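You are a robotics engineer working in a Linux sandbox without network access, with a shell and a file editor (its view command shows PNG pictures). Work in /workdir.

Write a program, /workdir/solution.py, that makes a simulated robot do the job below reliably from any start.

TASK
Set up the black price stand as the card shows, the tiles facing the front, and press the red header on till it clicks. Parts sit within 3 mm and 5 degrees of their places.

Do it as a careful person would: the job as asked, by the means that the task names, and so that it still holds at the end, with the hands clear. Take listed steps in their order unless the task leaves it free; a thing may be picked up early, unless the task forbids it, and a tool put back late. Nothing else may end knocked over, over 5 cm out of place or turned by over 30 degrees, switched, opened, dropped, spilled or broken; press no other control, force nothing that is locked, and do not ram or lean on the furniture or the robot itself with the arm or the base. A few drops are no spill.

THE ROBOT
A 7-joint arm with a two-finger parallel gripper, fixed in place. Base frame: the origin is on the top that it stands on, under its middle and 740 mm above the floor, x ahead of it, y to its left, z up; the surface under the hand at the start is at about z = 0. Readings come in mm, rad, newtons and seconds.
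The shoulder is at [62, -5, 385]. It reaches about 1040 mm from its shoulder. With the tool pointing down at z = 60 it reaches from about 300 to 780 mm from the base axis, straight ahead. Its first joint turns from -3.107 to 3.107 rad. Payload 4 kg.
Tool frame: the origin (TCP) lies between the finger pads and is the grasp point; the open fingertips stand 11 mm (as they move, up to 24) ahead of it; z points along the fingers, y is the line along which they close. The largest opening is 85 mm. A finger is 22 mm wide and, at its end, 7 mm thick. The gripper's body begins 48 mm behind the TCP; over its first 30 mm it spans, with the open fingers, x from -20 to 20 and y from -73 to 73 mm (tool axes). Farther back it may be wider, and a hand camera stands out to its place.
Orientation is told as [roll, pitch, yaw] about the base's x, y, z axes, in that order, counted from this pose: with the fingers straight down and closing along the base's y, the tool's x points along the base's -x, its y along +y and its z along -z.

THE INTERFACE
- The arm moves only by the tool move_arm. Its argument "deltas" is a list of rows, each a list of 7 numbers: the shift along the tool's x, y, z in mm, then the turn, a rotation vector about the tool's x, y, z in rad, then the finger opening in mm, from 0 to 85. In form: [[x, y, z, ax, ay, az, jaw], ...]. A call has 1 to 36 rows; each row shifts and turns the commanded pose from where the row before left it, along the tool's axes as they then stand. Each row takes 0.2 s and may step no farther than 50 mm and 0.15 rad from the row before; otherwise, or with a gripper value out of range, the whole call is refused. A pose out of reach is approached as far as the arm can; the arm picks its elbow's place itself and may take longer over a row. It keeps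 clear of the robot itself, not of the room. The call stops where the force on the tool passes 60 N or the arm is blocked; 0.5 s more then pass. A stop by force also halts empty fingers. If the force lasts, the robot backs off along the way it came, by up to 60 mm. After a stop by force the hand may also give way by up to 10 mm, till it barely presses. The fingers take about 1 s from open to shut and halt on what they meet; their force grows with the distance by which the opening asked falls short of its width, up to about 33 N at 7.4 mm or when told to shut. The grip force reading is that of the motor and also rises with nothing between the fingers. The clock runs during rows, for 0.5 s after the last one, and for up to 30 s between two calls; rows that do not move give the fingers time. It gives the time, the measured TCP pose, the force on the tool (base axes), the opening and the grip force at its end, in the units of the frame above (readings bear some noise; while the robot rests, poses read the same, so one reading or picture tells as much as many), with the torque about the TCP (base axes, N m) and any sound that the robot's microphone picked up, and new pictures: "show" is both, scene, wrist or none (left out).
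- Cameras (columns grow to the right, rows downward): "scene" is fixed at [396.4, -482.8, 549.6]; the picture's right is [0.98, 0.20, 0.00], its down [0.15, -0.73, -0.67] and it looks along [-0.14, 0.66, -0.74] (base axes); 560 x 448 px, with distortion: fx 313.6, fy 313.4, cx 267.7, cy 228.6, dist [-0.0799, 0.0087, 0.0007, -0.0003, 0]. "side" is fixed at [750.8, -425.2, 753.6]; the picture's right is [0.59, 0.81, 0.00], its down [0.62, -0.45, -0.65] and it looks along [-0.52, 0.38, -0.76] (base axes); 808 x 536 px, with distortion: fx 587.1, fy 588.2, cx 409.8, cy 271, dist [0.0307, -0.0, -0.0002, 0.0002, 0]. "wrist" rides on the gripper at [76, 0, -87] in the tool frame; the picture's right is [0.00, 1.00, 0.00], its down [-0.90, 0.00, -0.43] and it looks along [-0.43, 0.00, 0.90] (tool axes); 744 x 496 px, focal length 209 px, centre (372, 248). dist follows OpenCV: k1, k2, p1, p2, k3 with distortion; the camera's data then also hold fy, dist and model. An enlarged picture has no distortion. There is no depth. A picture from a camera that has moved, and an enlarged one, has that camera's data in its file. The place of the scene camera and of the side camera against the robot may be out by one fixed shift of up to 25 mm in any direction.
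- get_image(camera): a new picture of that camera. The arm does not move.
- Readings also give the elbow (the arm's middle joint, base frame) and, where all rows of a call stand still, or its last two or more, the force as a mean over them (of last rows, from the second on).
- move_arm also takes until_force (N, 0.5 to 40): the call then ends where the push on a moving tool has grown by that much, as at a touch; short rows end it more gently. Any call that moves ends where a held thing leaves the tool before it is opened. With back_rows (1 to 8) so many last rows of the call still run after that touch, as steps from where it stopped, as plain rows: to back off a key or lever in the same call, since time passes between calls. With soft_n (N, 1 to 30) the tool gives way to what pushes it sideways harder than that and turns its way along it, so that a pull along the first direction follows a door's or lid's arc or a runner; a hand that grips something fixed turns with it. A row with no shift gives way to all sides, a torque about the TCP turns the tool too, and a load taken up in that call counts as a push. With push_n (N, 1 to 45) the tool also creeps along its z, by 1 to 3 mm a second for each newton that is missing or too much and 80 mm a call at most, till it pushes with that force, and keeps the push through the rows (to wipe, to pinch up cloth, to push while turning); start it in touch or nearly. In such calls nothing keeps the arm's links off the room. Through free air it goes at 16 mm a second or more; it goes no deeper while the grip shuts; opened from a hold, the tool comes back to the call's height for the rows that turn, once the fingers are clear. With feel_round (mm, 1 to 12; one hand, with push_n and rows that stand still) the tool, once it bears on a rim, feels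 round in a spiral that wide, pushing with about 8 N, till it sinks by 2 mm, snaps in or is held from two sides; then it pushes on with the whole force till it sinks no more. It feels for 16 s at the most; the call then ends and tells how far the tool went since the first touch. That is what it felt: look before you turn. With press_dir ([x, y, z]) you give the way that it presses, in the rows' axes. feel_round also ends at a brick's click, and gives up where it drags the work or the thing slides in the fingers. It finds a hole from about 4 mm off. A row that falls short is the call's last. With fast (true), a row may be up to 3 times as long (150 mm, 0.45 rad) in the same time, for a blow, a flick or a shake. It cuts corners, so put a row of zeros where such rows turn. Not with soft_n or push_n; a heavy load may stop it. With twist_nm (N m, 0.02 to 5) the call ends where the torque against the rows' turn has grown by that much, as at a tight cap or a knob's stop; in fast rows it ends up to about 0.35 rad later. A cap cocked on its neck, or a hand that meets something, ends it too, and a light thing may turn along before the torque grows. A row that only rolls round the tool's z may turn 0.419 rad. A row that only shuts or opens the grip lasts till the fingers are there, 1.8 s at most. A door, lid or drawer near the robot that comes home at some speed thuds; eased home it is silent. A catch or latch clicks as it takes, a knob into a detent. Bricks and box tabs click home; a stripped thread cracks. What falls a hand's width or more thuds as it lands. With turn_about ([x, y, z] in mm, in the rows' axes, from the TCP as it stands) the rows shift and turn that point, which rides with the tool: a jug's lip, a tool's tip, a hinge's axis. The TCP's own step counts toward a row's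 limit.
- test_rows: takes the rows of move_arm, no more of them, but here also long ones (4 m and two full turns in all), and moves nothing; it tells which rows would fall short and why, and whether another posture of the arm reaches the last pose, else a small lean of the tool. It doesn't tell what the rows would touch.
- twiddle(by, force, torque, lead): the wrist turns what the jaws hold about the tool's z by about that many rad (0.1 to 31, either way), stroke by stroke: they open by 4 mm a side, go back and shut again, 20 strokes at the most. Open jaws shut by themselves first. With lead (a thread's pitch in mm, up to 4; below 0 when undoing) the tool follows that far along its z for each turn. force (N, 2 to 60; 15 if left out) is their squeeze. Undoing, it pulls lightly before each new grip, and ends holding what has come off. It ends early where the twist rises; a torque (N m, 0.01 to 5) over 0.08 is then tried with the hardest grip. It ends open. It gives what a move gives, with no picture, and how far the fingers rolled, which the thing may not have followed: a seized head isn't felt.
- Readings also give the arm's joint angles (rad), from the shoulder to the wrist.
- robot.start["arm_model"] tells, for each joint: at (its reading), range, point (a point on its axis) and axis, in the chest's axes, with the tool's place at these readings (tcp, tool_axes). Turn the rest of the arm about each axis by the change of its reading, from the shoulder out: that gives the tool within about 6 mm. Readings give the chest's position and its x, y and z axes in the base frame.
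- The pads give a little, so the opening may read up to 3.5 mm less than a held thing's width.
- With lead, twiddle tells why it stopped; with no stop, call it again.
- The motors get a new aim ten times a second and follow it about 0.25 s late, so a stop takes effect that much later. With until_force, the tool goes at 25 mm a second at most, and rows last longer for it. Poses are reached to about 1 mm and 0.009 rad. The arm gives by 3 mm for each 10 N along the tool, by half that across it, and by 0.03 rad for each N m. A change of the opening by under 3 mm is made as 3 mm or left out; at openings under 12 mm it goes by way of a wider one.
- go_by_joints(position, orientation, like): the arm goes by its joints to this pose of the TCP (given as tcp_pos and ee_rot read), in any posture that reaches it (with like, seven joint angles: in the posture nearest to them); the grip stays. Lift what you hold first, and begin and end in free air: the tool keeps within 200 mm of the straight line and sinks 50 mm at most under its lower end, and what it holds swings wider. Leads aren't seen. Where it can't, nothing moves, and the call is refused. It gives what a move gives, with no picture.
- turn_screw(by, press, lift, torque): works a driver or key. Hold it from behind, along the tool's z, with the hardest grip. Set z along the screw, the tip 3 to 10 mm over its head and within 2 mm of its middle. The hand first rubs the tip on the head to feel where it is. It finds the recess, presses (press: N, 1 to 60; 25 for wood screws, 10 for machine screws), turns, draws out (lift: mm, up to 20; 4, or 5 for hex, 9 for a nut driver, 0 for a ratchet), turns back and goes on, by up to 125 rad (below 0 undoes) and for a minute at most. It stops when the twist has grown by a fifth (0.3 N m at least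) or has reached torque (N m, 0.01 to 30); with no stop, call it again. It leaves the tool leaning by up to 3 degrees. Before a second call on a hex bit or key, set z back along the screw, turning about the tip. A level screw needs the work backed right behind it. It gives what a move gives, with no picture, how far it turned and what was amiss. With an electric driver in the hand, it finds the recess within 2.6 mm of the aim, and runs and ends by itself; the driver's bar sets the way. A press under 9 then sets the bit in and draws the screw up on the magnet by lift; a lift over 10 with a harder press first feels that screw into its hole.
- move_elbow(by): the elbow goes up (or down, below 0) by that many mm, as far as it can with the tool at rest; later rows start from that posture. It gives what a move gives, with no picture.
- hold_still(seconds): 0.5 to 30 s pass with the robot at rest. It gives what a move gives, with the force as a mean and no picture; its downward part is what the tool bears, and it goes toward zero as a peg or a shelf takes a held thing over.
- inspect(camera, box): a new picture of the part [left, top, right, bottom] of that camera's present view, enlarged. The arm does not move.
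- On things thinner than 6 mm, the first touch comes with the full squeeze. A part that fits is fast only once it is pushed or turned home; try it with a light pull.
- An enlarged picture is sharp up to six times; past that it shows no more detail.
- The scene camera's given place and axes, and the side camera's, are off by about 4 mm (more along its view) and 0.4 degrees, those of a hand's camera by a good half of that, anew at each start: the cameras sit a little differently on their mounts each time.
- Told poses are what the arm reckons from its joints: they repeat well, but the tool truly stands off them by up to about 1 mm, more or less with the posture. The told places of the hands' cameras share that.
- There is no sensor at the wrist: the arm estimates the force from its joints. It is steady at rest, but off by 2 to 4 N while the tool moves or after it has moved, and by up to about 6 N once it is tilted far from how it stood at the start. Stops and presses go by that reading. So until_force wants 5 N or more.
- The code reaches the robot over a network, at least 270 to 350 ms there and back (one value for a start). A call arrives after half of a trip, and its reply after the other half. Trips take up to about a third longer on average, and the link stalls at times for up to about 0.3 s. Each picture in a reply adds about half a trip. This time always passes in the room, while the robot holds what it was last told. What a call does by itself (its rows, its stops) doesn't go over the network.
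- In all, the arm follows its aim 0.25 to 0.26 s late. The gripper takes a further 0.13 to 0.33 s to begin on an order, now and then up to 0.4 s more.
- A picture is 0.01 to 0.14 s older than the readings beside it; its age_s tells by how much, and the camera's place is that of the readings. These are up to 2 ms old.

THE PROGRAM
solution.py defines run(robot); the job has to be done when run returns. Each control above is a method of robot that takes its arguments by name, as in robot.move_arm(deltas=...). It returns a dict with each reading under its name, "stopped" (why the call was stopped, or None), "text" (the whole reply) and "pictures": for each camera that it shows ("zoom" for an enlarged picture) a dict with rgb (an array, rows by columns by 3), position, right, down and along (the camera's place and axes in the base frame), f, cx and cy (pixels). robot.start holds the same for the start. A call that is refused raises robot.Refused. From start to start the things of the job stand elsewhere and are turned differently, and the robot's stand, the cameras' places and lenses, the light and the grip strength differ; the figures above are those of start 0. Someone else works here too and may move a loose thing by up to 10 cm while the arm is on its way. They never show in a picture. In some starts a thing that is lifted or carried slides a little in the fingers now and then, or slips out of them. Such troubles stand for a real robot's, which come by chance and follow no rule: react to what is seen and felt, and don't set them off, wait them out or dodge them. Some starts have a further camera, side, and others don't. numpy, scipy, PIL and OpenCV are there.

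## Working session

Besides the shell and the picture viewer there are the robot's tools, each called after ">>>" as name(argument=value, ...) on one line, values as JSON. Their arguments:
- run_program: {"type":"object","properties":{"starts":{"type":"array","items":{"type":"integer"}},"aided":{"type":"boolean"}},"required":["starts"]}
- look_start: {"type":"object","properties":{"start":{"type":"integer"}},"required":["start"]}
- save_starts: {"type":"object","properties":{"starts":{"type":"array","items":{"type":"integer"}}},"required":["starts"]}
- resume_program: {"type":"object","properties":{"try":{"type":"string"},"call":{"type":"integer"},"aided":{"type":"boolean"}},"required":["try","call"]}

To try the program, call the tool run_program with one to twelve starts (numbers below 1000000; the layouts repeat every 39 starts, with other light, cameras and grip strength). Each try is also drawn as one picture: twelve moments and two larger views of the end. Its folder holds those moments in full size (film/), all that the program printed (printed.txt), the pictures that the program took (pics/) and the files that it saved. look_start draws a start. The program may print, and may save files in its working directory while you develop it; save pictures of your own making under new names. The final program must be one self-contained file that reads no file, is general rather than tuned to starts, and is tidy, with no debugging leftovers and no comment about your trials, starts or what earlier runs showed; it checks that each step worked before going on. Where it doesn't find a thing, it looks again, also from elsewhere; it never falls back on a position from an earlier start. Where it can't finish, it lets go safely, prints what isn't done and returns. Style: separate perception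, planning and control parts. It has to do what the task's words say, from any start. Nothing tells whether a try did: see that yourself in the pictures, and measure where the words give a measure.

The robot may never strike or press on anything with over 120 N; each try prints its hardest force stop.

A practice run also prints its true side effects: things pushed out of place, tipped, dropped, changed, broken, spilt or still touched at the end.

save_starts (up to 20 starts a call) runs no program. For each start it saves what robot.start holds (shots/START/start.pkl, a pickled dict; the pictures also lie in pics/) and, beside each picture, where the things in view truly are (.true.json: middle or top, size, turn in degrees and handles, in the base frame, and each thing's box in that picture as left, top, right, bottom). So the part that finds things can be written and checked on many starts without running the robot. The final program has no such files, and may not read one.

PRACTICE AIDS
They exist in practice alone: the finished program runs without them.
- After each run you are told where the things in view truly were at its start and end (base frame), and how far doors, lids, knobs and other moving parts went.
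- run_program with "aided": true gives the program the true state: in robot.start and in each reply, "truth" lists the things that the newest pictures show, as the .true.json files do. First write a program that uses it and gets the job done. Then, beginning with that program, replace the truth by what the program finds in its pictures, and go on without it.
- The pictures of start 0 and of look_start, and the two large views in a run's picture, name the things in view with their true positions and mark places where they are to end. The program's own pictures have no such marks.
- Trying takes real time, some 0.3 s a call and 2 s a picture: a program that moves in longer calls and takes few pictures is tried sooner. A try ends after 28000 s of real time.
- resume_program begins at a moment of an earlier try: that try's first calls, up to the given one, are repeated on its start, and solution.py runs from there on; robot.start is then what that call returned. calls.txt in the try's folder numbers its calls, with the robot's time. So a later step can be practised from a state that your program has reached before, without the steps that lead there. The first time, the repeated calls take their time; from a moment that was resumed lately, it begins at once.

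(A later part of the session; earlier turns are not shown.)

```bash
cd /workdir && cat src/4_control.py src/5_job.py; cat build.sh tr.sh; cat dev/recorder.py
```

```text
# ======================================================================================
# Control
# ======================================================================================

class Arm:
    """The robot's calls, and what they last told."""

    def __init__(self, robot):
        self.robot, self.jaw, self.has_clicked = robot, 85.0, False
        self.note(robot.start)
        self.aim = self.pose
        self.lens = Lens(robot.start["pictures"]["wrist"], self.pose)

    def note(self, reply):
        self.pose = frame(reply["tcp_pos"], Rotation.from_euler("xyz", reply["ee_rot"]).as_rotvec()) @ POINTING_DOWN
        self.joints, self.force = np.array(reply["joint angles"]), np.array(reply["force"])
        self.opening, self.stopped = reply["gripper_width"], reply["stopped"]
        self.has_clicked |= any(word in str(reply.get("heard")) for word in ("snap", "click"))

    def call(self, name, **arguments):
        try:
            return getattr(self.robot, name)(**arguments)
        except self.robot.Refused as refusal:
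            raise Trouble(f"{name} was refused: {refusal}") from None

    def go(self, posture, pose):
        """Goes by the joints to a posture, whose tool pose is `pose`."""
        angles = Rotation.from_matrix((pose @ POINTING_DOWN)[:3, :3]).as_euler("xyz")
        self.note(self.call("go_by_joints", position=pose[:3, 3].tolist(), orientation=angles.tolist(),
                            like=posture.tolist()))
        self.aim = self.pose if self.stopped else pose
        if apart(self.pose, pose)[0] > 8:
            raise Trouble(f"the arm stopped on its way: {self.stopped}")

    def move(self, target, step=20.0, **options):
        """Moves the tool on a straight line, in rows of about `step` mm."""
        way = inverse(self.aim) @ target
        turn = Rotation.from_matrix(way[:3, :3]).as_rotvec()
        count = int(np.clip(np.ceil(max(np.linalg.norm(way[:3, 3]) / step, np.linalg.norm(turn) / 0.05)), 1, 36))
        rows = [[*Rotation.from_rotvec(-turn * k / count).apply(way[:3, 3] / count), *turn / count, self.jaw]
                for k in range(count)]
        self.note(self.call("move_arm", deltas=np.array(rows).tolist(), **options))
        self.aim = self.pose if self.stopped else target

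    def set_jaw(self, opening):
        self.jaw = float(opening)
        self.note(self.call("move_arm", deltas=[[0, 0, 0, 0, 0, 0, self.jaw]]))

    def rest(self, seconds=0.5):
        self.note(self.call("hold_still", seconds=seconds))

    def look(self, hand, points=None):
        """A view of the wrist camera: the whole, or enlarged on the given points."""
        if points is None:
            picture = self.call("get_image", camera="wrist")["pictures"]["wrist"]
        else:
            pixels = np.clip(self.lens.pixels(carry(inverse(self.pose), points)), 0, self.lens.size)
            low, high = pixels.min(0), pixels.max(0)
            half = np.minimum(np.maximum((high - low) / 2 + 8, self.lens.size / 12), self.lens.size / 2)
            middle = np.clip((low + high) / 2, half, self.lens.size - half)
            box = [int(edge) for edge in (*middle - half, *middle + half)]
            picture = self.call("inspect", camera="wrist", box=box)["pictures"]["zoom"]
        view = View(picture, self.lens, hand)
        self.pose = view.tool
        return view


# ======================================================================================
# The job
# ======================================================================================

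def between_pads(found, planned):
    """The grip as found, once the pads have squared the thing up and brought it to their middle."""
    slip = inverse(planned) @ found
    return planned @ frame(slip[:3, 3] * (1, 0, 1), Rotation.from_matrix(slip[:3, :3]).as_rotvec() * Y)


class Job:
    ATTEMPTS = 8
    TOUCH = 10.0

    def __init__(self, robot):
        self.arm = Arm(robot)
        self.scene = Scene(self.arm.lens)
        self.planner = Planner(robot.start, self.arm.lens)
        camera = robot.start["pictures"]["scene"]
        aim = camera["position"] - camera["along"] * camera["position"][2] / camera["along"][2]
        self.azimuth = np.arctan2(*(aim - SHOULDER)[1::-1])
        self.card = Thing("card", CARD, np.eye(4))
        self.stand = Thing("stand", STAND, np.eye(4))
        self.header = Thing("header", HEADER, np.eye(4))
        self.held = self.grip = self.width = None
        self.missing = []
        self.undone = [f"tile {k + 1} in its slot" for k in range(len(SLOTS))] + ["header pressed on"]

    # ---- Getting about and looking ---------------------------------------------------

    def hand(self):
        """The hand and what it holds, in the tool's frame."""
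        boxes = hand_boxes(self.arm.opening)
        return boxes + self.held.shape.solids.at(inverse(self.grip)) if self.held else boxes

    def travel(self, posture):
        obstacles = self.planner.obstacles(self.scene.things)
        if self.card not in self.scene.things:
            obstacles += TABLE.at(frame(300 * Z))
        try:
            for hop in self.planner.route(self.arm.joints, posture, self.hand() + HAND_CAMERA, obstacles):
                self.arm.go(hop, self.planner.kinematics.poses(hop)[0])
        except Trouble:
            if not self.has_lost_hold():
                self.planner.failed_poses.append(self.planner.kinematics.poses(posture)[0])
            raise

    def creep(self, target):
        """Moves on a straight line that should be free."""
        self.arm.move(target, until_force=self.TOUCH + 5 * bool(self.held))
        if self.has_lost_hold():
            raise Trouble(f"the {self.held.name} slipped out of the fingers")
        if apart(self.arm.pose, target)[0] > 3:
            self.planner.failed_poses.append(target)
            raise Trouble(f"the hand fell short: {self.arm.stopped}")

    def look_from(self, side, points):
        for tries_left in (2, 1, 0):
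            try:
                self.travel(self.planner.viewpoint(points, side, self.arm.joints, self.hand(), self.scene.things))
                return self.arm.look(self.hand(), points)
            except Trouble:
                if not tries_left or self.has_lost_hold():
                    raise

    def overview(self, azimuth):
        if self.arm.pose[2, 3] < 390 and not self.scene.things:
            self.arm.move(raised(self.arm.pose, 400 - self.arm.pose[2, 3]), 30)
        views = []
        for posture in self.planner.overview(azimuth, self.arm.joints):
            self.travel(posture)
            views.append(self.arm.look(self.hand()))
        return Search(views, self.arm.pose[:3, 3], 600, 6, ROBOT_BASE)

    # ---- Finding things --------------------------------------------------------------

    def study(self, thing):
        """Looks at a thing from one side after another till it is measured and read."""
        turns = (0, 0.5, -0.5) if thing.shape is CARD else (0, np.pi, 0.4, 0.4 + np.pi, -1.2, np.pi - 1.2)
        length = thing.pose[:3, int(abs(thing.pose[2, 0]) > 0.7)]
        views = []
        for turn in turns:
            side = carry(frame(turn=turn * Z), np.cross(length, Z)) * (0.9 if len(views) < 2 else 1.4)
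            views.append(self.look_from(side, self.scene.outline(thing)))
            if thing.shape is CARD:
                self.scene.put(thing, self.scene.fit(thing, thing.pose, views, ON_TABLE, (10, 6, 3)).pose)
            elif len(views) < 2:
                continue
            elif not self.scene.settle(thing, views):
                return False
            if self.scene.read(thing, views):
                return True
        return thing.shape is HOLDER

    def find(self, thing, search, load=()):
        """Tries the likeliest places for a thing and keeps it in the scene if it is at one of them."""
        newcomers = [member for member in (thing, *load) if member not in self.scene.things]
        self.scene.things += newcomers
        for merit, pose in self.scene.candidates(thing, search)[:3]:
            self.scene.put(thing, pose)
            if self.study(thing):
                return True
        self.scene.things = [member for member in self.scene.things if member not in newcomers]
        return False

    def survey(self):
        """Finds and reads the card, the holders with their tiles, the header and the stand."""
        holders = [Thing("tile holder", HOLDER, np.eye(4)) for _ in range(2)]
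        wanted = [*holders, self.header, self.stand]
        for turn in (0, 0.6, -0.6, 1.4, -1.4, 0):
            search = self.overview(np.clip(self.azimuth + turn, -2.2, 2.2))
            if self.card not in self.scene.things:
                merit, self.card.pose = max(self.scene.candidates(self.card, search), default=(0, np.eye(4)),
                                            key=lambda entry: entry[0])
                if merit < 1.5:
                    continue
                self.scene.things.append(self.card)
            wanted = [thing for thing in wanted if not self.find(thing, search, [
                Thing("tile", TILE, thing.pose @ pocket, thing) for pocket in POCKETS if thing.shape is HOLDER])]
            if not wanted:
                if self.study(self.card):
                    return
                self.scene.things.remove(self.card)
        raise Trouble(f"the {(wanted or [self.card])[0].name} was not found")

    def find_again(self, thing):
        """Searches round the place where a thing was last known to be, then farther afield."""
        place, last = thing.place * (1, 1, 0), thing.pose
        for half in (110, 220):
            reach = half + np.linalg.norm(thing.shape.solids.corners()[:, :2], axis=1).max() / 2
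            area = place + reach * SIGNS * (1, 1, 0)
            toward = unit((SHOULDER - place) * (1, 1, 0))
            views = [self.look_from(0.4 * sign * np.cross(toward, Z), area) for sign in (1, -1)]
            step = 2.5 if thing.shape is TILE else 4
            if self.find(thing, Search(views, place, half, step, ROBOT_BASE + self.card.boxes)):
                return
            self.scene.put(thing, last)
        if not self.find(thing, self.overview(self.azimuth)):
            self.scene.put(thing, last)
            raise Trouble(f"the {thing.name} was not found again")

    def confirm(self, *things):
        """Measures things once more from where the hand is."""
        view = self.arm.look(self.hand(), self.scene.outline(things[0]))
        for thing in things:
            if not self.scene.confirm(thing, view):
                thing.carrier = None
                self.missing.append(thing)
                raise Trouble(f"the {thing.name} is not where it was")

    # ---- Picking and placing ---------------------------------------------------------

    def has_lost_hold(self):
        return self.held is not None and self.arm.opening < self.width - 5

    def pick(self, thing, move):
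        self.arm.set_jaw(move.width + JAW_MARGIN)
        self.travel(move.before_pick)
        for distance in (30, 0):
            self.confirm(*filter(None, (thing.carrier, thing)))
            self.creep(thing.pose @ move.grip @ frame(-distance * Z))
        self.arm.set_jaw(0)
        if abs(self.arm.opening - move.width) > 4:
            raise Trouble(f"the fingers did not shut on the {thing.name}")
        self.held, self.width, thing.carrier = thing, move.width, None
        self.grip = between_pads(inverse(thing.pose) @ self.arm.pose, move.grip)
        self.scene.things.remove(thing)
        self.creep(raised(self.arm.aim, lift_for(thing.shape, thing.pose)))

    def measure_grip(self):
        """Looks how the held thing now sits in the fingers."""
        thing = self.held
        thing.pose = self.arm.pose @ inverse(self.grip)
        view = self.arm.look(hand_boxes(self.arm.opening), thing.boxes.grown(8).corners())
        self.grip = inverse(self.scene.in_hand(thing, view)) @ view.tool

    def place(self, goals):
        thing = self.held
        self.measure_grip()
        move = self.planner.setting_down(thing, self.grip, self.width, goals, self.scene.things)
        self.travel(move.before_place)
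        carrier = self.stand if lowest(thing.shape, move.goal) > 5 else None
        goal, seat = move.goal, inverse(self.stand.pose) @ move.goal
        for height in (22, 20):
            if carrier:
                self.confirm(carrier)
                goal = carrier.pose @ seat
            self.measure_grip()
            self.creep(raised(goal, height) @ self.grip)
        self.arm.move(raised(goal, -2) @ self.grip, 1.5, until_force=self.TOUCH)
        if self.has_lost_hold() or (self.arm.pose @ inverse(self.grip))[2, 3] > goal[2, 3] + 4:
            raise Trouble(f"the {thing.name} did not go down into its place")
        thing.pose, thing.carrier = goal, carrier
        self.release()
        self.confirm(*filter(None, (carrier, thing)))

    def release(self):
        self.arm.set_jaw(self.width + JAW_MARGIN)
        self.scene.things.append(self.held)
        self.held = None
        self.creep(self.arm.aim @ BACK_OFF)

    def recover(self):
        """After a trouble: takes note of a thing that was lost, and gets the hand into free air."""
        if self.has_lost_hold():
            self.held.pose = self.arm.pose @ inverse(self.grip)
            self.missing.append(self.held)
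            self.held = None
        if self.held is None:
            self.arm.set_jaw(np.clip(self.arm.opening + 10, 30, 85) if self.arm.jaw == 0 else self.arm.jaw)
        if self.arm.pose[2, 3] < 135:
            way = Z if self.held else -self.arm.pose[:3, 2]
            self.arm.move(frame(min(way[2] ** -1 * (140 - self.arm.pose[2, 3]), 100) * way) @ self.arm.pose, until_force=20)

    def persist(self, step, *arguments):
        """Repeats a step till it tells that it is done."""
        for _ in range(self.ATTEMPTS):
            try:
                while self.missing:
                    self.find_again(self.missing[0])
                    self.missing.pop(0)
                if step(*arguments):
                    return
            except Trouble as trouble:
                print(f"Trying again: {trouble}.")
                self.recover()
        raise Trouble("a step kept failing")

    def is_seated(self, thing, seats):
        misses = [apart(thing.pose, self.stand.pose @ seat) for seat in seats]
        return thing is not self.held and any(distance < 3 and angle < 0.06 for distance, angle in misses)

    def deliver(self, thing, seats):
        """Takes a thing one move nearer to its seat on the stand."""
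        goals = [self.stand.pose @ seat for seat in seats]
        if self.held is None and not self.is_seated(thing, seats):
            move = self.planner.next_move(thing, goals, self.scene.others(thing))
            self.pick(thing, move)
            goals = [move.goal]
        if self.held:
            self.place(goals)
        return self.is_seated(thing, seats)

    def press(self):
        """Presses on the middle of the header with the shut fingers and listens for the click."""
        if self.arm.has_clicked:
            return True
        self.arm.set_jaw(0)
        self.travel(self.planner.pressing(self.header, self.scene.things))
        self.confirm(self.stand, self.header)
        above = self.arm.aim
        self.creep(raised(above, -25))
        for force in (30, 40):
            if not self.arm.has_clicked:
                self.arm.move(raised(above, -62), 1.5, until_force=force)
                self.arm.move(raised(above, -30))
        self.arm.move(above)
        return self.arm.has_clicked

    def work(self):
        self.survey()
        tiles = [thing for thing in self.scene.things if thing.shape is TILE]
        for tile, k in self.planner.assignment(tiles, self.card.glyphs, self.stand, self.scene.things):
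            self.persist(self.deliver, tile, [SLOTS[k]])
            self.undone.remove(f"tile {k + 1} in its slot")
        self.persist(self.deliver, self.header, [HEADER_SEAT, HEADER_SEAT @ HALF_TURN])
        self.persist(self.press)
        self.undone.clear()


def run(robot):
    job = Job(robot)
    try:
        job.work()
        print("The price stand is set up as the card shows, and the header has clicked on.")
    except Trouble as trouble:
        print(f"Stopped, as {trouble}. Not done: {', '.join(job.undone)}.")
#!/bin/bash
cd /workdir
cat src/[0-9]_*.py > solution.py
cp solution.py dev/clean.py
if [ -n "$1" ]; then cat dev/recorder.py >> solution.py; fi
if [ -n "$2" ]; then cat $2 >> solution.py; fi
python3 -m py_compile solution.py && wc -l dev/clean.py | cut -d' ' -f1
#!/bin/bash
# tr.sh RUN from to [all]
d=$(ls -d /workdir/runs/*$1 | tail -1)
awk -v a=${2:-0} -v b=${3:-9999} '{n=substr($0,2,index($0,"]")-2)+0; if(n>=a&&n<=b) print}' $d/trace.txt | if [ -z "$4" ]; then grep -v "  off \|go_by_joints {}.*[0-9]  $"; else cat; fi | sed 's/; the commanded pose now lies on the row.s line, as far along as the tool got//; s/the force on the tool changed by as much as was asked/touch/; s/{.until_force.: /uf/' | cut -c1-${W:-200}


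# ---------------- dev only: tracing ----------------
import pickle as _pickle, time as _time, traceback as _tb
np.set_printoptions(precision=2, suppress=True, linewidth=200)
_LOG = open("trace.txt", "w") if __name__ != "solution" else None
_REC = dict(events=[]); _TRUTH = {}; _N = [0]
def _say(*a):
    if _LOG: print(f"[{_N[0]:3d}]", *a, file=_LOG, flush=True)
def _p(pose):
    return "(%.1f %.1f %.1f y%.1f t%.1f)" % (*pose[:3, 3], np.degrees(np.arctan2(pose[1, 0], pose[0, 0])), np.degrees(np.arccos(np.clip(pose[2, 2], -1, 1))))
def _near(pose, shape):
    best = None
    c = carry(pose, np.array([0, 0, {STAND: 42, HOLDER: 9}.get(shape, 0)], float))
    key = {STAND: "stand", HOLDER: "holder", HEADER: "header", CARD: "card"}.get(shape, " tile")
    for t in _TRUTH.get("now") or []:
        if key in t["name"] and "centre" in t:
            d = c - t["centre"]
            if best is None or np.linalg.norm(d) < np.linalg.norm(best[0]): best = d, t
    if best is None: return ""
    d, t = best
    return "err[%.1f %.1f %.1f y%.1f tilt%s]" % (*(d @ level(0, 0, np.radians(t["yaw"]))[:3, :3]), (np.degrees(np.arctan2(pose[1, 0], pose[0, 0])) - t["yaw"] + 90) % 180 - 90, t.get("tilt"))
def _kind(shape):
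    return {STAND: "stand", HOLDER: "holder", HEADER: "header", CARD: "card", TILE: "tile"}.get(shape, "?")
def _wrap(cls, name, after=None, before=None):
    raw = cls.__dict__[name]; f = getattr(cls, name)
    def g(*a, **k):
        if before: before(*a, **k)
        r = f(*a, **k)
        if after: after(r, *a, **k)
        return r
    setattr(cls, name, staticmethod(g) if isinstance(raw, staticmethod) else g)
_LAST = {}
_align = align
def align(fits, reaches, lens=None):
    _align(fits, reaches, lens); _LAST["fit"] = fits[-1]
def _fit():
    f = _LAST["fit"]; return "m%.2f %s tw%s" % (f.match, getattr(f, "shares", ""), np.r_[f.twist[:3], np.degrees(f.twist[3:])])
def _call_after(r, self, name, **k):
    _N[0] += 1
    if r.get("truth"): _TRUTH["now"] = r["truth"]
    if name in ("get_image", "inspect"): return
    _say("   ", name, {a: b for a, b in k.items() if a not in ("deltas", "like", "position", "orientation")}, np.array(r["tcp_pos"]), "F", np.array(r["force"]), "w", r["gripper_width"], "STOP " + str(r["stopped"]) if r["stopped"] else "", "HEARD " + str(r["heard"]) if r.get("heard") else "")
def _ev(kind, thing, views, **more):
    _REC["events"].append(dict(n=_N[0], kind=kind, shape=_kind(thing.shape), pose=thing.pose.copy(), truth=_TRUTH.get("now"), tools=[v.tool for v in views], **more))
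_wrap(Arm, "call", _call_after)
def _aimed(r, a, *x, **k):
    t = x[1] if len(x) > 1 and np.ndim(x[1]) == 2 else x[0]
    _say("        off", (a.pose - t)[:3, 3], np.degrees(Rotation.from_matrix(a.pose[:3, :3] @ t[:3, :3].T).as_rotvec()))
_wrap(Arm, "go", _aimed); _wrap(Arm, "move", _aimed)
_wrap(Scene, "candidates", lambda r, s, t, se: _say("candidates", t.name, " ".join("%.2f%s" % (m, _p(p)) for m, p in r[:4])))
_wrap(Scene, "settle", lambda r, s, t, v: _say("settle", t.name, r, _p(t.pose), _fit(), _near(t.pose, t.shape), "lens", s.lens.twist[:3], np.degrees(s.lens.twist[3:])))
_wrap(Scene, "confirm", lambda r, s, t, v: _say("confirm", t.name, r, _p(t.pose), _fit(), _near(t.pose, t.shape)),
      lambda s, t, v: _ev("confirm", t, [v], lens=s.lens.twist, opening=_JOB[0].arm.opening, grip=_JOB[0].grip, held=_JOB[0].held and _kind(_JOB[0].held.shape),
                          things=[(_kind(o.shape), o.pose, o is t, o.carrier is t) for o in s.things]))
_wrap(Scene, "in_hand", lambda r, *a: _say("in_hand", a[-2].name, "still" if r is a[-2].pose else "SLID", _fit(), "prior", _near(a[-2].pose, a[-2].shape), "fit", _near(_LAST["fit"].pose, a[-2].shape)),
      lambda s, t, v: _ev("in_hand", t, [v], lens=s.lens.twist, opening=_JOB[0].arm.opening, things=[(_kind(o.shape), o.pose, False, False) for o in s.things]))
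_wrap(Scene, "read", lambda r, s, t, v: t.carrier or _say("read", t.name, r, _p(t.pose)))
_wrap(Planner, "next_move", lambda m, s, t, *a: _say("move", t.name, _p(t.pose), "->", _p(m.goal), "cost %.1f w%d" % (m.cost, m.width), "lean %.0f/%.0f" % tuple(np.degrees(np.arccos(np.clip(-(p @ m.grip)[2, 2], -1, 1))) for p in (t.pose, m.goal)), "grip", m.grip[:3, 3]))
_wrap(Planner, "assignment", lambda r, s, tiles, signs, *a: _say("likeness", np.array([[max([likeness(g, h) for h in t.glyphs], default=0) for t in tiles] for g in signs]).round(2).tolist(), [k for _, k in r]))
_JOB = []
_wrap(Job, "work", None, lambda j: _JOB.append(j))
_wrap(Job, "recover", None, lambda j: _say("RECOVER", _tb.format_exc().strip().splitlines()[-1]))
_run = run
def run(robot):
    t = _time.process_time()
    try:
        _run(robot)
    finally:
        print("calls", _N[0], "cpu %.0f" % (_time.process_time() - t))
        _pickle.dump(_REC, open("rec.pkl", "wb"))
```

```bash
cd /workdir; cat dev/ev.py; cat dev/stats.py; ls dev runs; cat mont.py
```

```text
import sys,json,glob,pickle,time,os
sys.path.insert(0,'/workdir')
import numpy as np
from clean import *
import clean
np.set_printoptions(precision=2,suppress=True,linewidth=170)
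SH=dict(stand=STAND,holder=HOLDER,header=HEADER,card=CARD,tile=TILE)
def load_pic(f):
    p={k:(np.array(v) if isinstance(v,list) else v) for k,v in json.load(open(f[:-4]+'.json')).items()}
    p['rgb']=cv2.imread(f)[...,::-1].copy(); return p
def pic_of(run,n):
    calls=[l.split() for l in open(run+'/calls.txt')]
    k=sum(1 for c in calls if int(c[0])<=n and c[3] in('get_image','inspect'))
    files=sorted((f for f in glob.glob(f'{run}/pics/*.png') if not os.path.basename(f).startswith('000')),key=lambda f:int(os.path.basename(f).split('_')[0]))
    return load_pic(files[k-1])
def events(run): return pickle.load(open(run+'/rec.pkl','rb'))['events']
def view_of(run,e,load=True):
    p=pic_of(run,e['n']); lens=Lens(p,e['tools'][0]); lens.correct(e['lens'])
    w=load_pic(run+'/pics/000_wrist.png') if os.path.exists(run+'/pics/000_wrist.png') else None
    hand=hand_boxes(e['opening'])
    if load and e.get('held'): hand=hand+SH[e['held']].solids.at(inverse(e['grip']))
    return View(p,lens,hand)
def draw(img,view,shape,pose,col=(0,255,0),blockers=Boxes(),margin=2.0):
    f=Fit(shape,pose,ON_TABLE,blockers,[view],hand_margin=margin)
    for pc in f.visible_pieces(view):
        u=view.pixels(pc)-0.5
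        cv2.line(img,tuple((u[0]*16).astype(int)),tuple((u[-1]*16).astype(int)),col,1,cv2.LINE_AA,4)
    return img
def bgr(view): return view.rgb[...,::-1].astype(np.uint8).copy()
def rundir(a): return a if '/' in a else sorted(glob.glob(f'/workdir/runs/*{a}'))[-1]
import re,sys,glob,numpy as np
np.set_printoptions(precision=2,suppress=True,linewidth=170)
num=r'(-?\d+\.\d)'
E=r'err\['+num+' '+num+' '+num+' y'+num
rows=[];offs=[]
for d in sorted(sum((glob.glob(f'/workdir/runs/{a}_start*') for a in sys.argv[1:]),[])):
    L=open(d+'/trace.txt').read().splitlines(); st=None;seq=[]
    for i,l in enumerate(L):
        if 'confirm stand True' in l and re.search(E,l): st=np.array(re.search(E,l).groups(),float)
        if 'in_hand tile' in l:
            m=re.findall(E,l)
            if len(m)==2 and st is not None and 'confirm stand' in L[i-1]: seq.append((st,np.array(m[0],float),np.array(m[1],float),'SLID' in l))
        if "until_force': 10.0" in l and len(seq)>=2 and 'off' in L[i+1] and 'until_force\': 15' in L[i-2]:
            off=np.array(re.search(r'off \[(.*?)\]',L[i+1])[1].split(),float)
            (s0,p0,f0,k0),(s1,p1,f1,k1)=seq[-2:]; seq=[]
            rows.append([s0[0],s1[0],p1[0],f0[0],f1[0],s1[1],p1[1],f1[1],p1[2],f0[2],f1[2],np.hypot(*off[:2]),off[2]])
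            if '-v' in sys.argv: print(d[-10:],l[:5],np.array(rows[-1]))
R=np.array(rows); rms=lambda x:'%.2f/%.1f'%(np.sqrt(np.mean(x**2)),np.abs(x).max())
print(len(R),'x: high-low stand',rms(R[:,0]-R[:,1]))
for nm,k in (('prior',2),('fit high',3),('fit low',4)): print(nm,'vs stand high',rms(R[:,k]-R[:,0]),'vs low',rms(R[:,k]-R[:,1]),'abs',rms(R[:,k]))
print('stand abs',rms(R[:,0]),rms(R[:,1]),'y prior',rms(R[:,6]-R[:,5]),'y fit',rms(R[:,7]-R[:,5]),'z prior',rms(R[:,8]),'z fit',rms(R[:,9]),rms(R[:,10]),'seat off',rms(R[:,11]))
dev:
base.py
cardview.py
clean.py
collect.py
ev.py
ex.py
inhand.py
kin.py
layouts.py
meas.py
recorder.py
show.py
stats.py
t10.py
t11.py
t12.py
t2.py
t3.py
t4.py
t5.py
t6.py
t7.py
t8.py
t9.py
t_plan.py
world.py

runs:
002_start1
004_start13
005_start13
006_start1
007_start1
008_start1
009_start0
009_start19
010_start0
010_start1
010_start10
010_start11
010_start2
010_start3
010_start4
010_start5
010_start6
010_start7
010_start8
010_start9
011_start12
011_start13
011_start14
011_start15
011_start16
011_start17
011_start18
011_start19
011_start20
011_start21
011_start22
011_start23
012_start24
012_start25
012_start26
012_start27
012_start28
012_start30
012_start31
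012_start32
012_start33
012_start34
012_start35
012_start37
013_start1
014_start0
014_start10
014_start11
014_start12
014_start2
014_start3
014_start4
014_start5
014_start6
014_start7
014_start8
014_start9
import sys,cv2,numpy as np,glob,os
def montage(files,cols,out,w=None,labels=None):
    ims=[]
    for i,f in enumerate(files):
        im=cv2.imread(f) if isinstance(f,str) else f
        if im is None: continue
        if w: im=cv2.resize(im,(w,int(im.shape[0]*w/im.shape[1])),interpolation=cv2.INTER_AREA if w<im.shape[1] else cv2.INTER_CUBIC)
        im=im.copy()
        cv2.putText(im,labels[i] if labels else (f if isinstance(f,str) else str(i)),(3,14),0,0.5,(0,255,255),1)
        ims.append(im)
    H=max(i.shape[0] for i in ims);W=max(i.shape[1] for i in ims)
    rows=(len(ims)+cols-1)//cols
    M=np.zeros((rows*H,cols*W,3),np.uint8)
    for k,im in enumerate(ims):
        M[k//cols*H:k//cols*H+im.shape[0],k%cols*W:k%cols*W+im.shape[1]]=im
    cv2.imwrite(out,M)
if __name__=='__main__':
    montage(sys.argv[4:],int(sys.argv[2]),sys.argv[1],int(sys.argv[3]) or None)
```

View /workdir/start0/pics/000_side.png

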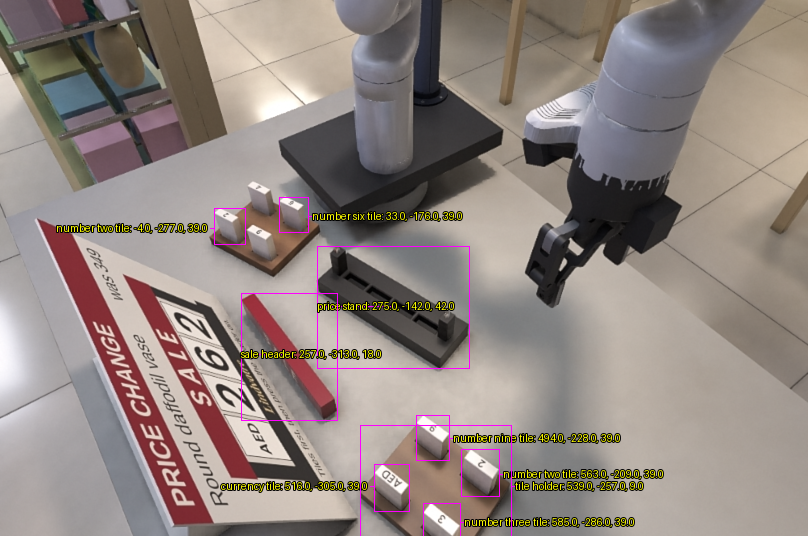

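```bash
cd /workdir && ls runs/014_start7 runs/014_start7/film | head -40; ./tr.sh 014_start7 0 400 | cut -c1-170 | head -120
```

```text
runs/014_start7:
calls.txt
film
film.png
pics
printed.txt
rec.pkl
solution.py
trace.txt

runs/014_start7/film:
00_0s.png
01_21s.png
02_58s.png
03_83s.png
04_113s.png
05_138s.png
06_176s.png
07_210s.png
08_265s.png
09_316s.png
10_390s.png
11_446s.png
[  1]     move_arm {} [ 291.1 -428.5  400.1] F [ 0.3 -0.8 -1.3] w 85.1  
[  7] candidates card 2.42(395.8 -399.7 0.0 y134.5 t0.0) 1.22(358.9 -362.2 0.0 y134.5 t0.0) 1.20(547.8 -553.7 0.0 y134.8 t0.0) 1.18(505.6 -598.3 0.0 y105.6 t0.0)
[  7] candidates tile holder 3.14(698.1 -392.7 -0.0 y-45.5 t0.0) 2.86(436.2 44.1 -0.0 y-34.7 t0.0) 1.53(697.7 -412.9 -0.0 y-44.4 t0.0) 1.50(677.2 -389.6 0.0 y-56.2 t0.0)
[ 11] settle tile holder True (702.9 -394.3 -0.0 y-45.5 t0.0) m0.97 [(132, 132), (216, 226)] tw[ 4.79 -1.58 -0.   -0.    0.   -0.03] err[0.6 1.0 -0.0 y-0.5 tilt0] lens [-
[ 11] read tile holder True (702.9 -394.3 -0.0 y-45.5 t0.0)
[ 11] candidates tile holder 3.12(437.1 44.8 -0.0 y-34.6 t0.0) 1.59(434.5 55.0 -0.0 y55.2 t0.0)
[ 15] settle tile holder True (437.5 44.8 -0.0 y-34.5 t0.0) m0.99 [(133, 133), (227, 232)] tw[ 0.36 -0.02 -0.03  0.    0.01  0.11] err[0.3 0.5 -0.0 y0.5 tilt0] lens [-0.9
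[ 15] read tile holder True (437.5 44.8 -0.0 y-34.5 t0.0)
[ 15] candidates header 2.61(453.4 -265.2 18.0 y-43.1 t0.0) 1.94(456.0 -262.6 11.0 y-43.0 t90.0) 1.15(331.6 -695.0 18.0 y-48.4 t0.0) 1.07(433.6 -611.0 11.0 y-48.6 t90.0)
[ 19] settle header True (453.9 -265.3 18.1 y-43.1 t0.0) m1.00 [(114, 114), (20, 20)] tw[ 0.48 -0.07  0.09  0.    0.   -0.02] err[1.3 0.3 0.1 y-0.1 tilt0] lens [-1.05  2.
[ 19] read header True (453.9 -265.3 18.1 y-43.1 t0.0)
[ 19] candidates stand 2.85(563.2 -174.4 -0.0 y-33.2 t0.0) 1.95(598.4 -197.5 -0.0 y-33.3 t0.0) 1.53(56.9 337.2 0.0 y-60.7 t0.0) 1.52(636.4 -222.2 -0.0 y-33.2 t0.0)
[ 23] settle stand True (563.4 -174.5 -0.1 y-33.2 t0.0) m0.97 [(198, 200), (111, 120)] tw[ 0.14 -0.07 -0.04  0.    0.01  0.02] err[1.7 0.4 -0.1 y-0.2 tilt0] lens [-1.02  
[ 23] read stand True (563.4 -174.5 -0.1 y146.8 t0.0)
[ 25] read card True (398.5 -400.2 0.0 y134.4 t0.0)
[ 25] likeness [[0.98, -0.22, -0.17, -0.34, -0.34, -0.31, -0.25, -0.1], [-0.37, 0.32, 0.48, 0.99, 0.99, -0.21, 0.32, 0.0], [-0.11, 0.62, 0.52, 0.03, 0.04, 0.02, 0.62, 0.9
[ 25] move tile (385.2 32.2 39.0 y145.5 t0.0) -> (505.6 -136.7 42.9 y146.8 t0.0) cost 0.9 w14 lean 0/0 grip [-0.    0.   21.48]
[ 26]     move_arm {} [ 470.1 -328.3  260.2] F [-0.4 -0.1 -1. ] w 29.6  
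[ 28] confirm tile holder True (437.3 44.9 0.2 y-34.6 t0.1) m0.99 [(54, 54), (80, 81)] tw[-0.22  0.1   0.24 -0.06  0.04 -0.04] err[0.5 0.5 0.2 y0.4 tilt0]
[ 28] confirm tile True (385.1 32.2 39.7 y145.7 t0.1) m0.96 [(10, 10), (17, 18)] tw[ 0.2  -0.19  0.42 -0.02  0.01  0.29] err[0.8 0.3 0.7 y0.7 tilt0]
[ 29]     move_arm uf10.0} [385.4  32.6  90.9] F [ 0.  -0.6  0.4] w 29.6  
[ 30] confirm tile holder True (437.2 44.9 0.2 y-34.6 t0.1) m1.00 [(51, 51), (75, 75)] tw[-0.06  0.05  0.25 -0.05  0.04  0.02] err[0.6 0.5 0.2 y0.4 tilt0]
[ 30] confirm tile True (385.2 32.3 39.6 y145.4 t0.1) m1.00 [(10, 10), (18, 18)] tw[ 0.11  0.03 -0.09 -0.03 -0.01 -0.3 ] err[0.8 0.2 0.6 y0.4 tilt0]
[ 31]     move_arm uf10.0} [385.1  31.7  60.4] F [-0.2 -2.2 -0.5] w 29.6  
[ 32]     move_arm {} [385.   31.9  61.3] F [ 0.1 -2.2 -0.7] w 14.1  
[ 33]     move_arm uf15.0} [384.9  32.3 156.9] F [ 0.7 -1.  -2.4] w 14.1  
[ 34] in_hand tile still m1.00 [(0, 0), (22, 22)] tw[-0.97 -0.16  1.32  0.03  0.89 -0.01] prior err[1.1 0.4 1.2 y0.6 tilt0] fit err[2.1 0.3 -0.1 y0.6 tilt0]
[ 36] confirm stand True (563.4 -174.3 0.2 y146.8 t0.0) m1.00 [(64, 64), (18, 18)] tw[ 0.04  0.18  0.21 -0.    0.02 -0.01] err[1.7 0.3 0.2 y-0.2 tilt0]
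[ 37] in_hand tile SLID m1.00 [(2, 2), (22, 22)] tw[-0.74 -0.25  1.01  0.01  0.83 -0.02] prior err[1.0 0.2 0.5 y-0.3 tilt0] fit err[1.8 -0.0 -0.5 y-0.2 tilt0]
[ 38]     move_arm uf15.0} [ 505.8 -136.6   87.8] F [ 1.6 -1.3  1.6] w 14.1  
[ 39] confirm stand True (563.1 -173.9 0.3 y146.8 t0.0) m1.00 [(46, 46), (12, 12)] tw[-0.34  0.36  0.35 -0.    0.01  0.02] err[2.2 0.2 0.3 y-0.2 tilt0]
[ 40] in_hand tile still m1.00 [(2, 2), (22, 22)] tw[ 1.34 -0.11 -2.94  0.04 -0.68 -0.01] prior err[2.8 0.4 -0.3 y-0.3 tilt1] fit err[1.4 0.3 2.6 y-0.3 tilt1]
[ 41]     move_arm uf15.0} [ 506.1 -136.9   86.3] F [ 2.1 -1.1  1.6] w 14.1  
[ 42]     move_arm uf10.0} [ 505.9 -136.7   65.2] F [ 1.6 -1.9  4.1] w 14.1  
[ 43]     move_arm {} [ 505.7 -136.4   63.8] F [ 0.9 -1.5  0. ] w 30.0  
[ 44]     move_arm uf10.0} [ 506.8 -136.6  139.1] F [-0.8 -0.6 -2.6] w 30.0  
[ 45] confirm stand True (563.3 -174.1 0.4 y146.8 t0.0) m0.99 [(73, 73), (40, 41)] tw[ 0.28 -0.14  0.37  0.01 -0.02 -0.02] err[1.9 0.1 0.4 y-0.2 tilt0]
[ 45] confirm tile True (505.6 -136.4 43.9 y147.1 t0.0) m1.00 [(10, 10), (16, 16)] tw[ 0.04 -0.12  0.59  0.01 -0.02  0.3 ] err[0.6 -0.3 0.9 y0.1 tilt0]
[ 45] move tile (489.6 57.5 39.2 y145.4 t0.1) -> (544.1 -161.5 43.4 y146.8 t0.0) cost 0.5 w14 lean 0/0 grip [-0.    0.   21.48]
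[ 46]     move_arm {} [ 506.8 -136.6  139. ] F [-0.9 -0.6 -2.4] w 30.0  
[ 48] confirm tile holder True (437.4 44.7 0.4 y-34.6 t0.1) m0.97 [(42, 42), (83, 87)] tw[ 0.23 -0.2   0.45 -0.07  0.09 -0.05] err[0.3 0.5 0.4 y0.4 tilt0]
[ 48] confirm tile True (490.1 57.1 40.0 y145.4 t0.1) m1.00 [(10, 10), (18, 18)] tw[ 0.27 -0.17  0.66 -0.02 -0.    0.04] err[0.8 0.5 1.0 y0.4 tilt0]
[ 49]     move_arm uf10.0} [489.6  56.4  91.5] F [ 0.6 -0.4  2.1] w 30.0  
[ 50] confirm tile holder True (437.2 44.9 0.1 y-34.6 t0.2) m0.96 [(27, 28), (76, 79)] tw[-0.2   0.16  0.13 -0.07  0.14  0.  ] err[0.6 0.5 0.1 y0.4 tilt0]
[ 50] confirm tile True (490.1 57.1 39.7 y145.4 t0.2) m1.00 [(10, 10), (18, 18)] tw[ 0.2  -0.11  0.09 -0.01 -0.01 -0.04] err[0.8 0.4 0.7 y0.4 tilt0]
[ 51]     move_arm uf10.0} [489.5  57.4  61.1] F [-0.1 -2.7  0.8] w 30.0  
[ 52]     move_arm {} [489.4  57.4  61.2] F [ 0.1 -2.7  1. ] w 14.1  
[ 53]     move_arm uf15.0} [489.6  57.1 157. ] F [ 1.  -0.7 -2.2] w 14.1  
[ 54] in_hand tile still m1.00 [(2, 2), (22, 22)] tw[-1.53 -0.25  1.54 -0.01  0.81 -0.02] prior err[0.4 0.8 1.5 y0.5 tilt0] fit err[2.0 0.5 -0.0 y0.5 tilt0]
[ 56] confirm stand True (563.4 -174.2 -0.3 y146.8 t0.1) m0.96 [(56, 56), (25, 28)] tw[ 0.04 -0.14 -0.33 -0.   -0.07 -0.01] err[1.8 0.2 -0.3 y-0.2 tilt0]
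[ 57] in_hand tile SLID m1.00 [(2, 2), (22, 22)] tw[-1.41 -0.29  6.51 -0.02  0.25 -0.02] prior err[0.8 0.7 5.8 y-0.4 tilt1] fit err[2.2 0.4 -0.7 y-0.4 tilt1]
[ 58]     move_arm uf15.0} [ 543.6 -161.8   92.1] F [ 0.5 -1.6  1.9] w 14.1  
[ 59] confirm stand True (563.2 -174.1 0.1 y146.9 t0.1) m1.00 [(45, 45), (22, 22)] tw[-0.2   0.11  0.06  0.03  0.07  0.09] err[2.0 0.2 0.1 y-0.1 tilt0]
[ 60] in_hand tile still m1.00 [(2, 2), (22, 22)] tw[ 0.73 -0.13 -1.75  0.01 -0.34 -0.01] prior err[2.3 0.4 -0.4 y-0.4 tilt1] fit err[1.6 0.3 1.3 y-0.4 tilt1]
[ 61]     move_arm uf15.0} [ 544.1 -161.9   91. ] F [ 0.9 -1.4  1.9] w 14.1  
[ 62]     move_arm uf10.0} [ 544.4 -161.9   70.5] F [0.9 0.1 6.2] w 14.1  
[ 63]     move_arm {} [ 543.9 -162.    69.1] F [ 0.7 -1.3  0.2] w 30.0  
[ 64]     move_arm uf10.0} [ 544.4 -161.5  144.3] F [ 0.4 -0.5 -1.2] w 30.0  
[ 65] confirm stand True (563.5 -174.4 -0.2 y146.8 t0.1) m0.99 [(83, 83), (60, 62)] tw[ 0.29 -0.32 -0.21 -0.05 -0.05 -0.09] err[1.7 0.3 -0.2 y-0.2 tilt0]
[ 65] confirm tile True (544.1 -161.9 43.4 y146.8 t0.1) m1.00 [(10, 10), (16, 16)] tw[-0.08 -0.08  0.6  -0.01  0.02  0.06] err[0.8 0.4 0.4 y-0.2 tilt0]
[ 65] move tile (649.1 -396.6 39.0 y134.5 t0.0) -> (621.1 -212.2 42.9 y146.8 t0.1) cost 1.1 w14 lean 15/15 grip [ 5.56  0.   20.75]
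[ 66]     move_arm {} [ 544.4 -161.5  144.1] F [ 0.4 -0.5 -1.3] w 30.0  
[ 68] confirm tile holder True (702.8 -393.4 -0.5 y-45.5 t0.1) m1.00 [(54, 54), (79, 79)] tw[-0.09  0.85 -0.47 -0.06  0.04  0.07] err[1.3 0.5 -0.5 y-0.5 tilt0]
[ 68] confirm tile True (649.0 -395.7 39.4 y134.7 t0.1) m1.00 [(10, 10), (4, 4)] tw[-0.02  0.12  0.8   0.01  0.01  0.13] err[0.9 0.5 0.4 y-0.3 tilt0]
[ 69]     move_arm uf10.0} [ 639.1 -385.3   89. ] F [1.3 0.8 1.5] w 30.0  
[ 70] confirm tile holder True (702.6 -393.1 -0.5 y-45.4 t0.0) m1.00 [(51, 51), (94, 94)] tw[-0.16  0.29 -0.48 -0.04  0.02  0.05] err[1.6 0.4 -0.5 y-0.4 tilt0]
[ 70] confirm tile True (649.0 -395.6 38.6 y134.6 t0.1) m1.00 [(10, 10), (16, 16)] tw[ 0.16 -0.17 -0.77 -0.02 -0.01 -0.16] err[1.0 0.4 -0.4 y-0.4 tilt0]
[ 71]     move_arm uf10.0} [ 644.9 -390.9   59.5] F [0.8 0.6 0. ] w 30.0  
[ 72]     move_arm {} [ 644.9 -390.9   59.4] F [0.6 0.5 0.2] w 14.1  
[ 73]     move_arm uf15.0} [ 644.9 -391.6  155.4] F [ 0.   0.7 -1.4] w 14.1  
[ 74] in_hand tile still m1.00 [(4, 4), (22, 22)] tw[-0.35  0.02  0.31 -0.07 -0.29 -0.01] prior err[1.2 -0.1 -0.4 y0.3 tilt0] fit err[1.4 -0.1 -0.8 y0.3 tilt0]
[ 77] confirm stand True (562.2 -174.3 -1.0 y147.1 t0.1) m1.00 [(17, 17), (12, 12)] tw[-1.27  0.11 -0.96 -0.07  0.09  0.29] err[2.7 0.9 -1.0 y0.1 tilt0]
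[ 78] in_hand tile still m1.00 [(4, 4), (22, 22)] tw[-0.07  0.07 -0.01 -0.05 -0.2  -0.01] prior err[1.6 0.6 -0.5 y-0.3 tilt1] fit err[1.6 0.7 -0.5 y-0.3 tilt1]
[ 79]     move_arm uf15.0} [ 614.3 -208.    84.9] F [1.5 0.6 0.3] w 14.1  
[ 80] confirm stand True (562.2 -174.3 -0.3 y147.2 t0.0) m1.00 [(14, 14), (12, 12)] tw[-0.03 -0.01 -0.34 -0.04 -0.01  0.1 ] err[2.8 0.9 -0.3 y0.2 tilt0]
[ 81] in_hand tile still m1.00 [(4, 4), (22, 22)] tw[ 0.1   0.07 -0.68 -0.06 -0.34 -0.01] prior err[1.9 0.1 -0.1 y0.2 tilt0] fit err[1.9 0.2 0.6 y0.2 tilt0]
[ 82]     move_arm uf15.0} [ 614.2 -208.    83.6] F [ 1.8  0.8 -0.1] w 14.1  
[ 83]     move_arm uf10.0} [ 615.  -208.5   63.5] F [ 3.6 -0.1  3.4] w 14.1  
[ 84]     move_arm {} [ 613.4 -207.9   61.4] F [0.9 0.2 0.1] w 30.0  
[ 85]     move_arm uf10.0} [ 598.  -197.2  134.4] F [-0.7  1.3 -0.7] w 30.0  
[ 86] confirm stand True (562.9 -173.9 -0.2 y146.8 t0.1) m0.98 [(54, 55), (33, 34)] tw[ 0.75  0.42 -0.18 -0.06  0.03 -0.4 ] err[2.4 0.2 -0.2 y-0.2 tilt0]
[ 86] confirm tile True (620.7 -211.7 43.4 y146.8 t0.1) m1.00 [(10, 10), (4, 4)] tw[ 0.03 -0.01  0.56  0.    0.    0.01] err[1.3 0.4 0.4 y-0.2 tilt0]
[ 86] move tile (756.4 -390.7 38.5 y134.6 t0.0) -> (582.2 -186.4 42.8 y146.8 t0.1) cost 2.4 w14 lean 30/30 grip [13.24  0.   22.93]
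[ 87]     move_arm {} [ 597.2 -197.   134.3] F [-0.7  1.  -0.2] w 30.0  
[ 90] confirm tile holder True (702.7 -393.0 -0.8 y-45.4 t0.1) m0.99 [(39, 39), (54, 55)] tw[ 0.03  0.16 -0.84 -0.05 -0.    0.02] err[1.7 0.2 -0.8 y-0.4 tilt0]
[ 90] confirm tile True (756.4 -390.5 38.2 y134.4 t0.1) m1.00 [(10, 10), (7, 7)] tw[-0.05 -0.01  0.06  0.    0.01 -0.21] err[2.2 0.1 -0.8 y-0.6 tilt0]
[ 91]     move_arm uf10.0} [ 736.2 -370.1   86.7] F [1.4 0.3 1.7] w 30.0  
[ 92] confirm tile holder True (702.7 -393.0 -0.8 y-45.4 t0.1) m0.99 [(24, 24), (47, 48)] tw[ 0.02  0.01 -0.8  -0.11 -0.02 -0.05] err[1.7 0.2 -0.8 y-0.4 tilt0]
[ 92] confirm tile True (756.3 -390.5 38.5 y134.3 t0.1) m1.00 [(10, 10), (4, 4)] tw[-0.09  0.03  0.19  0.    0.   -0.04] err[2.3 0.1 -0.5 y-0.7 tilt0]
[ 93]     move_arm uf10.0} [ 746.8 -380.8   61.4] F [ 0.4  1.5 -0.6] w 30.0  
[ 94]     move_arm {} [ 747.  -380.6   61.5] F [ 0.7  1.4 -0.9] w 14.1  
[ 95]     move_arm uf15.0} [ 747.6 -380.9  158.3] F [ 1.1 -0.3 -1.3] w 14.1  
[ 96] in_hand tile still m1.00 [(4, 4), (4, 4)] tw[-1.98 -0.14  4.56 -0.01  1.68 -0.02] prior err[0.9 0.2 4.3 y-0.4 tilt0] fit err[0.4 0.1 -0.7 y-0.4 tilt0]
[ 98]     go_by_joints {} [ 718.  -222.3  174.6] F [0.5 1.  0.7] w 0.0 STOP the held thing left the tool; the commanded pose is now the measured one HEARD thud
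[ 98] RECOVER <run_path>.Trouble: the arm stopped on its way: the held thing left the tool; the commanded pose is now the measured one
[ 99]     move_arm {} [ 718.4 -224.2  174.9] F [0.9 0.6 0.6] w 30.0  
[103] candidates tile 1.72(613.6 -120.6 20.0 y-164.0 t90.0) 1.69(629.3 -122.9 30.0 y169.5 t0.0) 1.27(625.7 -123.0 20.0 y79.0 t90.0) 1.00(664.9 -260.8 30.0 y75.4 t0.0)
[107] settle tile True (613.6 -120.9 20.0 y-93.3 t90.0) m0.98 [(19, 20), (44, 44)] tw[-0.04 -0.25 -0.01 -0.   -0.    0.06] err[0.2 -1.4 -0.0 y9.7 tilt90] lens [-0.98  2.6
[107] read tile False (613.6 -120.9 20.0 y-93.3 t90.0)
[109] settle tile True (613.6 -120.9 20.0 y-106.3 t90.0) m0.96 [(33, 35), (71, 73)] tw[ 0.05 -0.06 -0.02 -0.    0.    0.05] err[0.2 -1.3 -0.0 y-3.3 tilt90] lens [-0.96  2
[109] read tile True (613.6 -120.9 20.0 y73.7 t90.0)
[109] move tile (613.6 -120.9 20.0 y73.7 t90.0) -> (550.0 -40.0 20.0 y-90.0 t90.0) cost 0.6 w14 lean 0/0 grip [11.48  0.   15.  ]
[110]     move_arm {} [ 479.3 -148.2  189.9] F [1.3 0.1 0.2] w 30.0  
[112] confirm tile True (613.0 -120.6 19.5 y-152.0 t90.0) m1.00 [(10, 10), (22, 22)] tw[-0.61  0.36 -0.46  0.03 -0.05 -0.09] err[0.0 -2.0 -0.5 y-49.0 tilt90]
[113]     move_arm uf10.0} [ 628.  -123.4   61.7] F [ 0.8 -1.8  1.8] w 30.0  
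[114] confirm tile True (612.7 -120.7 19.5 y178.9 t89.9) m1.00 [(10, 10), (22, 22)] tw[-0.32 -0.1  -0.53 -0.   -0.06 -0.01] err[0.2 -2.3 -0.5 y-78.1 tilt90]
[115]     move_arm uf10.0} [ 627.7 -123.2   30.9] F [ 1.1 -1.4  1.4] w 30.0  
[116]     move_arm {} [ 627.7 -123.2   31.4] F [ 1.3 -1.4  1.6] w 14.1  
[117]     move_arm uf15.0} [ 627.7 -123.5  137. ] F [ 1.1 -1.3 -4.7] w 14.1  
[118] in_hand tile still m1.00 [(10, 10), (6, 6)] tw[ 0.23 -0.09 -1.8  -0.03  0.18  0.02] prior err[-2.1 -0.9 -0.9 y84.1 tilt90] fit err[-1.9 -0.7 0.9 y42.3 tilt90]
[120] in_hand tile still m1.00 [(10, 10), (6, 6)] tw[ 0.33 -0.4  -1.75 -0.01  0.07 -0.01] prior err[0.2 1.0 -0.6 y-81.1 tilt90] fit err[0.7 1.0 1.1 y-75.1 tilt90]
[121]     move_arm uf15.0} [549.5 -25.9  54.3] F [-0.6 -0.5  0.9] w 14.1  
[122] in_hand tile SLID m1.00 [(10, 10), (5, 5)] tw[ 0.28 -0.71 -2.85 -0.01 -0.14 -0.03] prior err[-0.2 0.4 -2.1 y-71.2 tilt90] fit err[0.5 0.8 0.8 y-86.8 tilt90]
[123]     move_arm uf15.0} [550.4 -25.9  50.5] F [-1.  -1.1  1.1] w 14.1  
[124]     move_arm uf10.0} [550.6 -25.7  31.3] F [-1.8 -0.8  7. ] w 14.1  
[125]     move_arm {} [550.6 -25.8  31.4] F [-0.1 -0.7  0.6] w 30.0  
[126]     move_arm uf10.0} [550.1 -25.5 103.4] F [-0.2 -1.1 -2. ] w 30.0  
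[127] confirm tile True (550.0 -39.9 19.3 y35.3 t90.0) m1.00 [(10, 10), (22, 22)] tw[ 0.05  0.14 -0.65 -0.02  0.04 -0.09] err[-0.1 -1.0 -0.7 y-54.7 tilt90]
[127] move tile (550.0 -39.9 19.3 y35.3 t90.0) -> (582.2 -186.4 42.8 y146.8 t0.1) cost 6.8 w14 lean 45/45 grip [16.65  0.   26.65]
[128]     move_arm {} [550.1 -25.5 103.3] F [-0.2 -1.1 -2. ] w 30.0  
```

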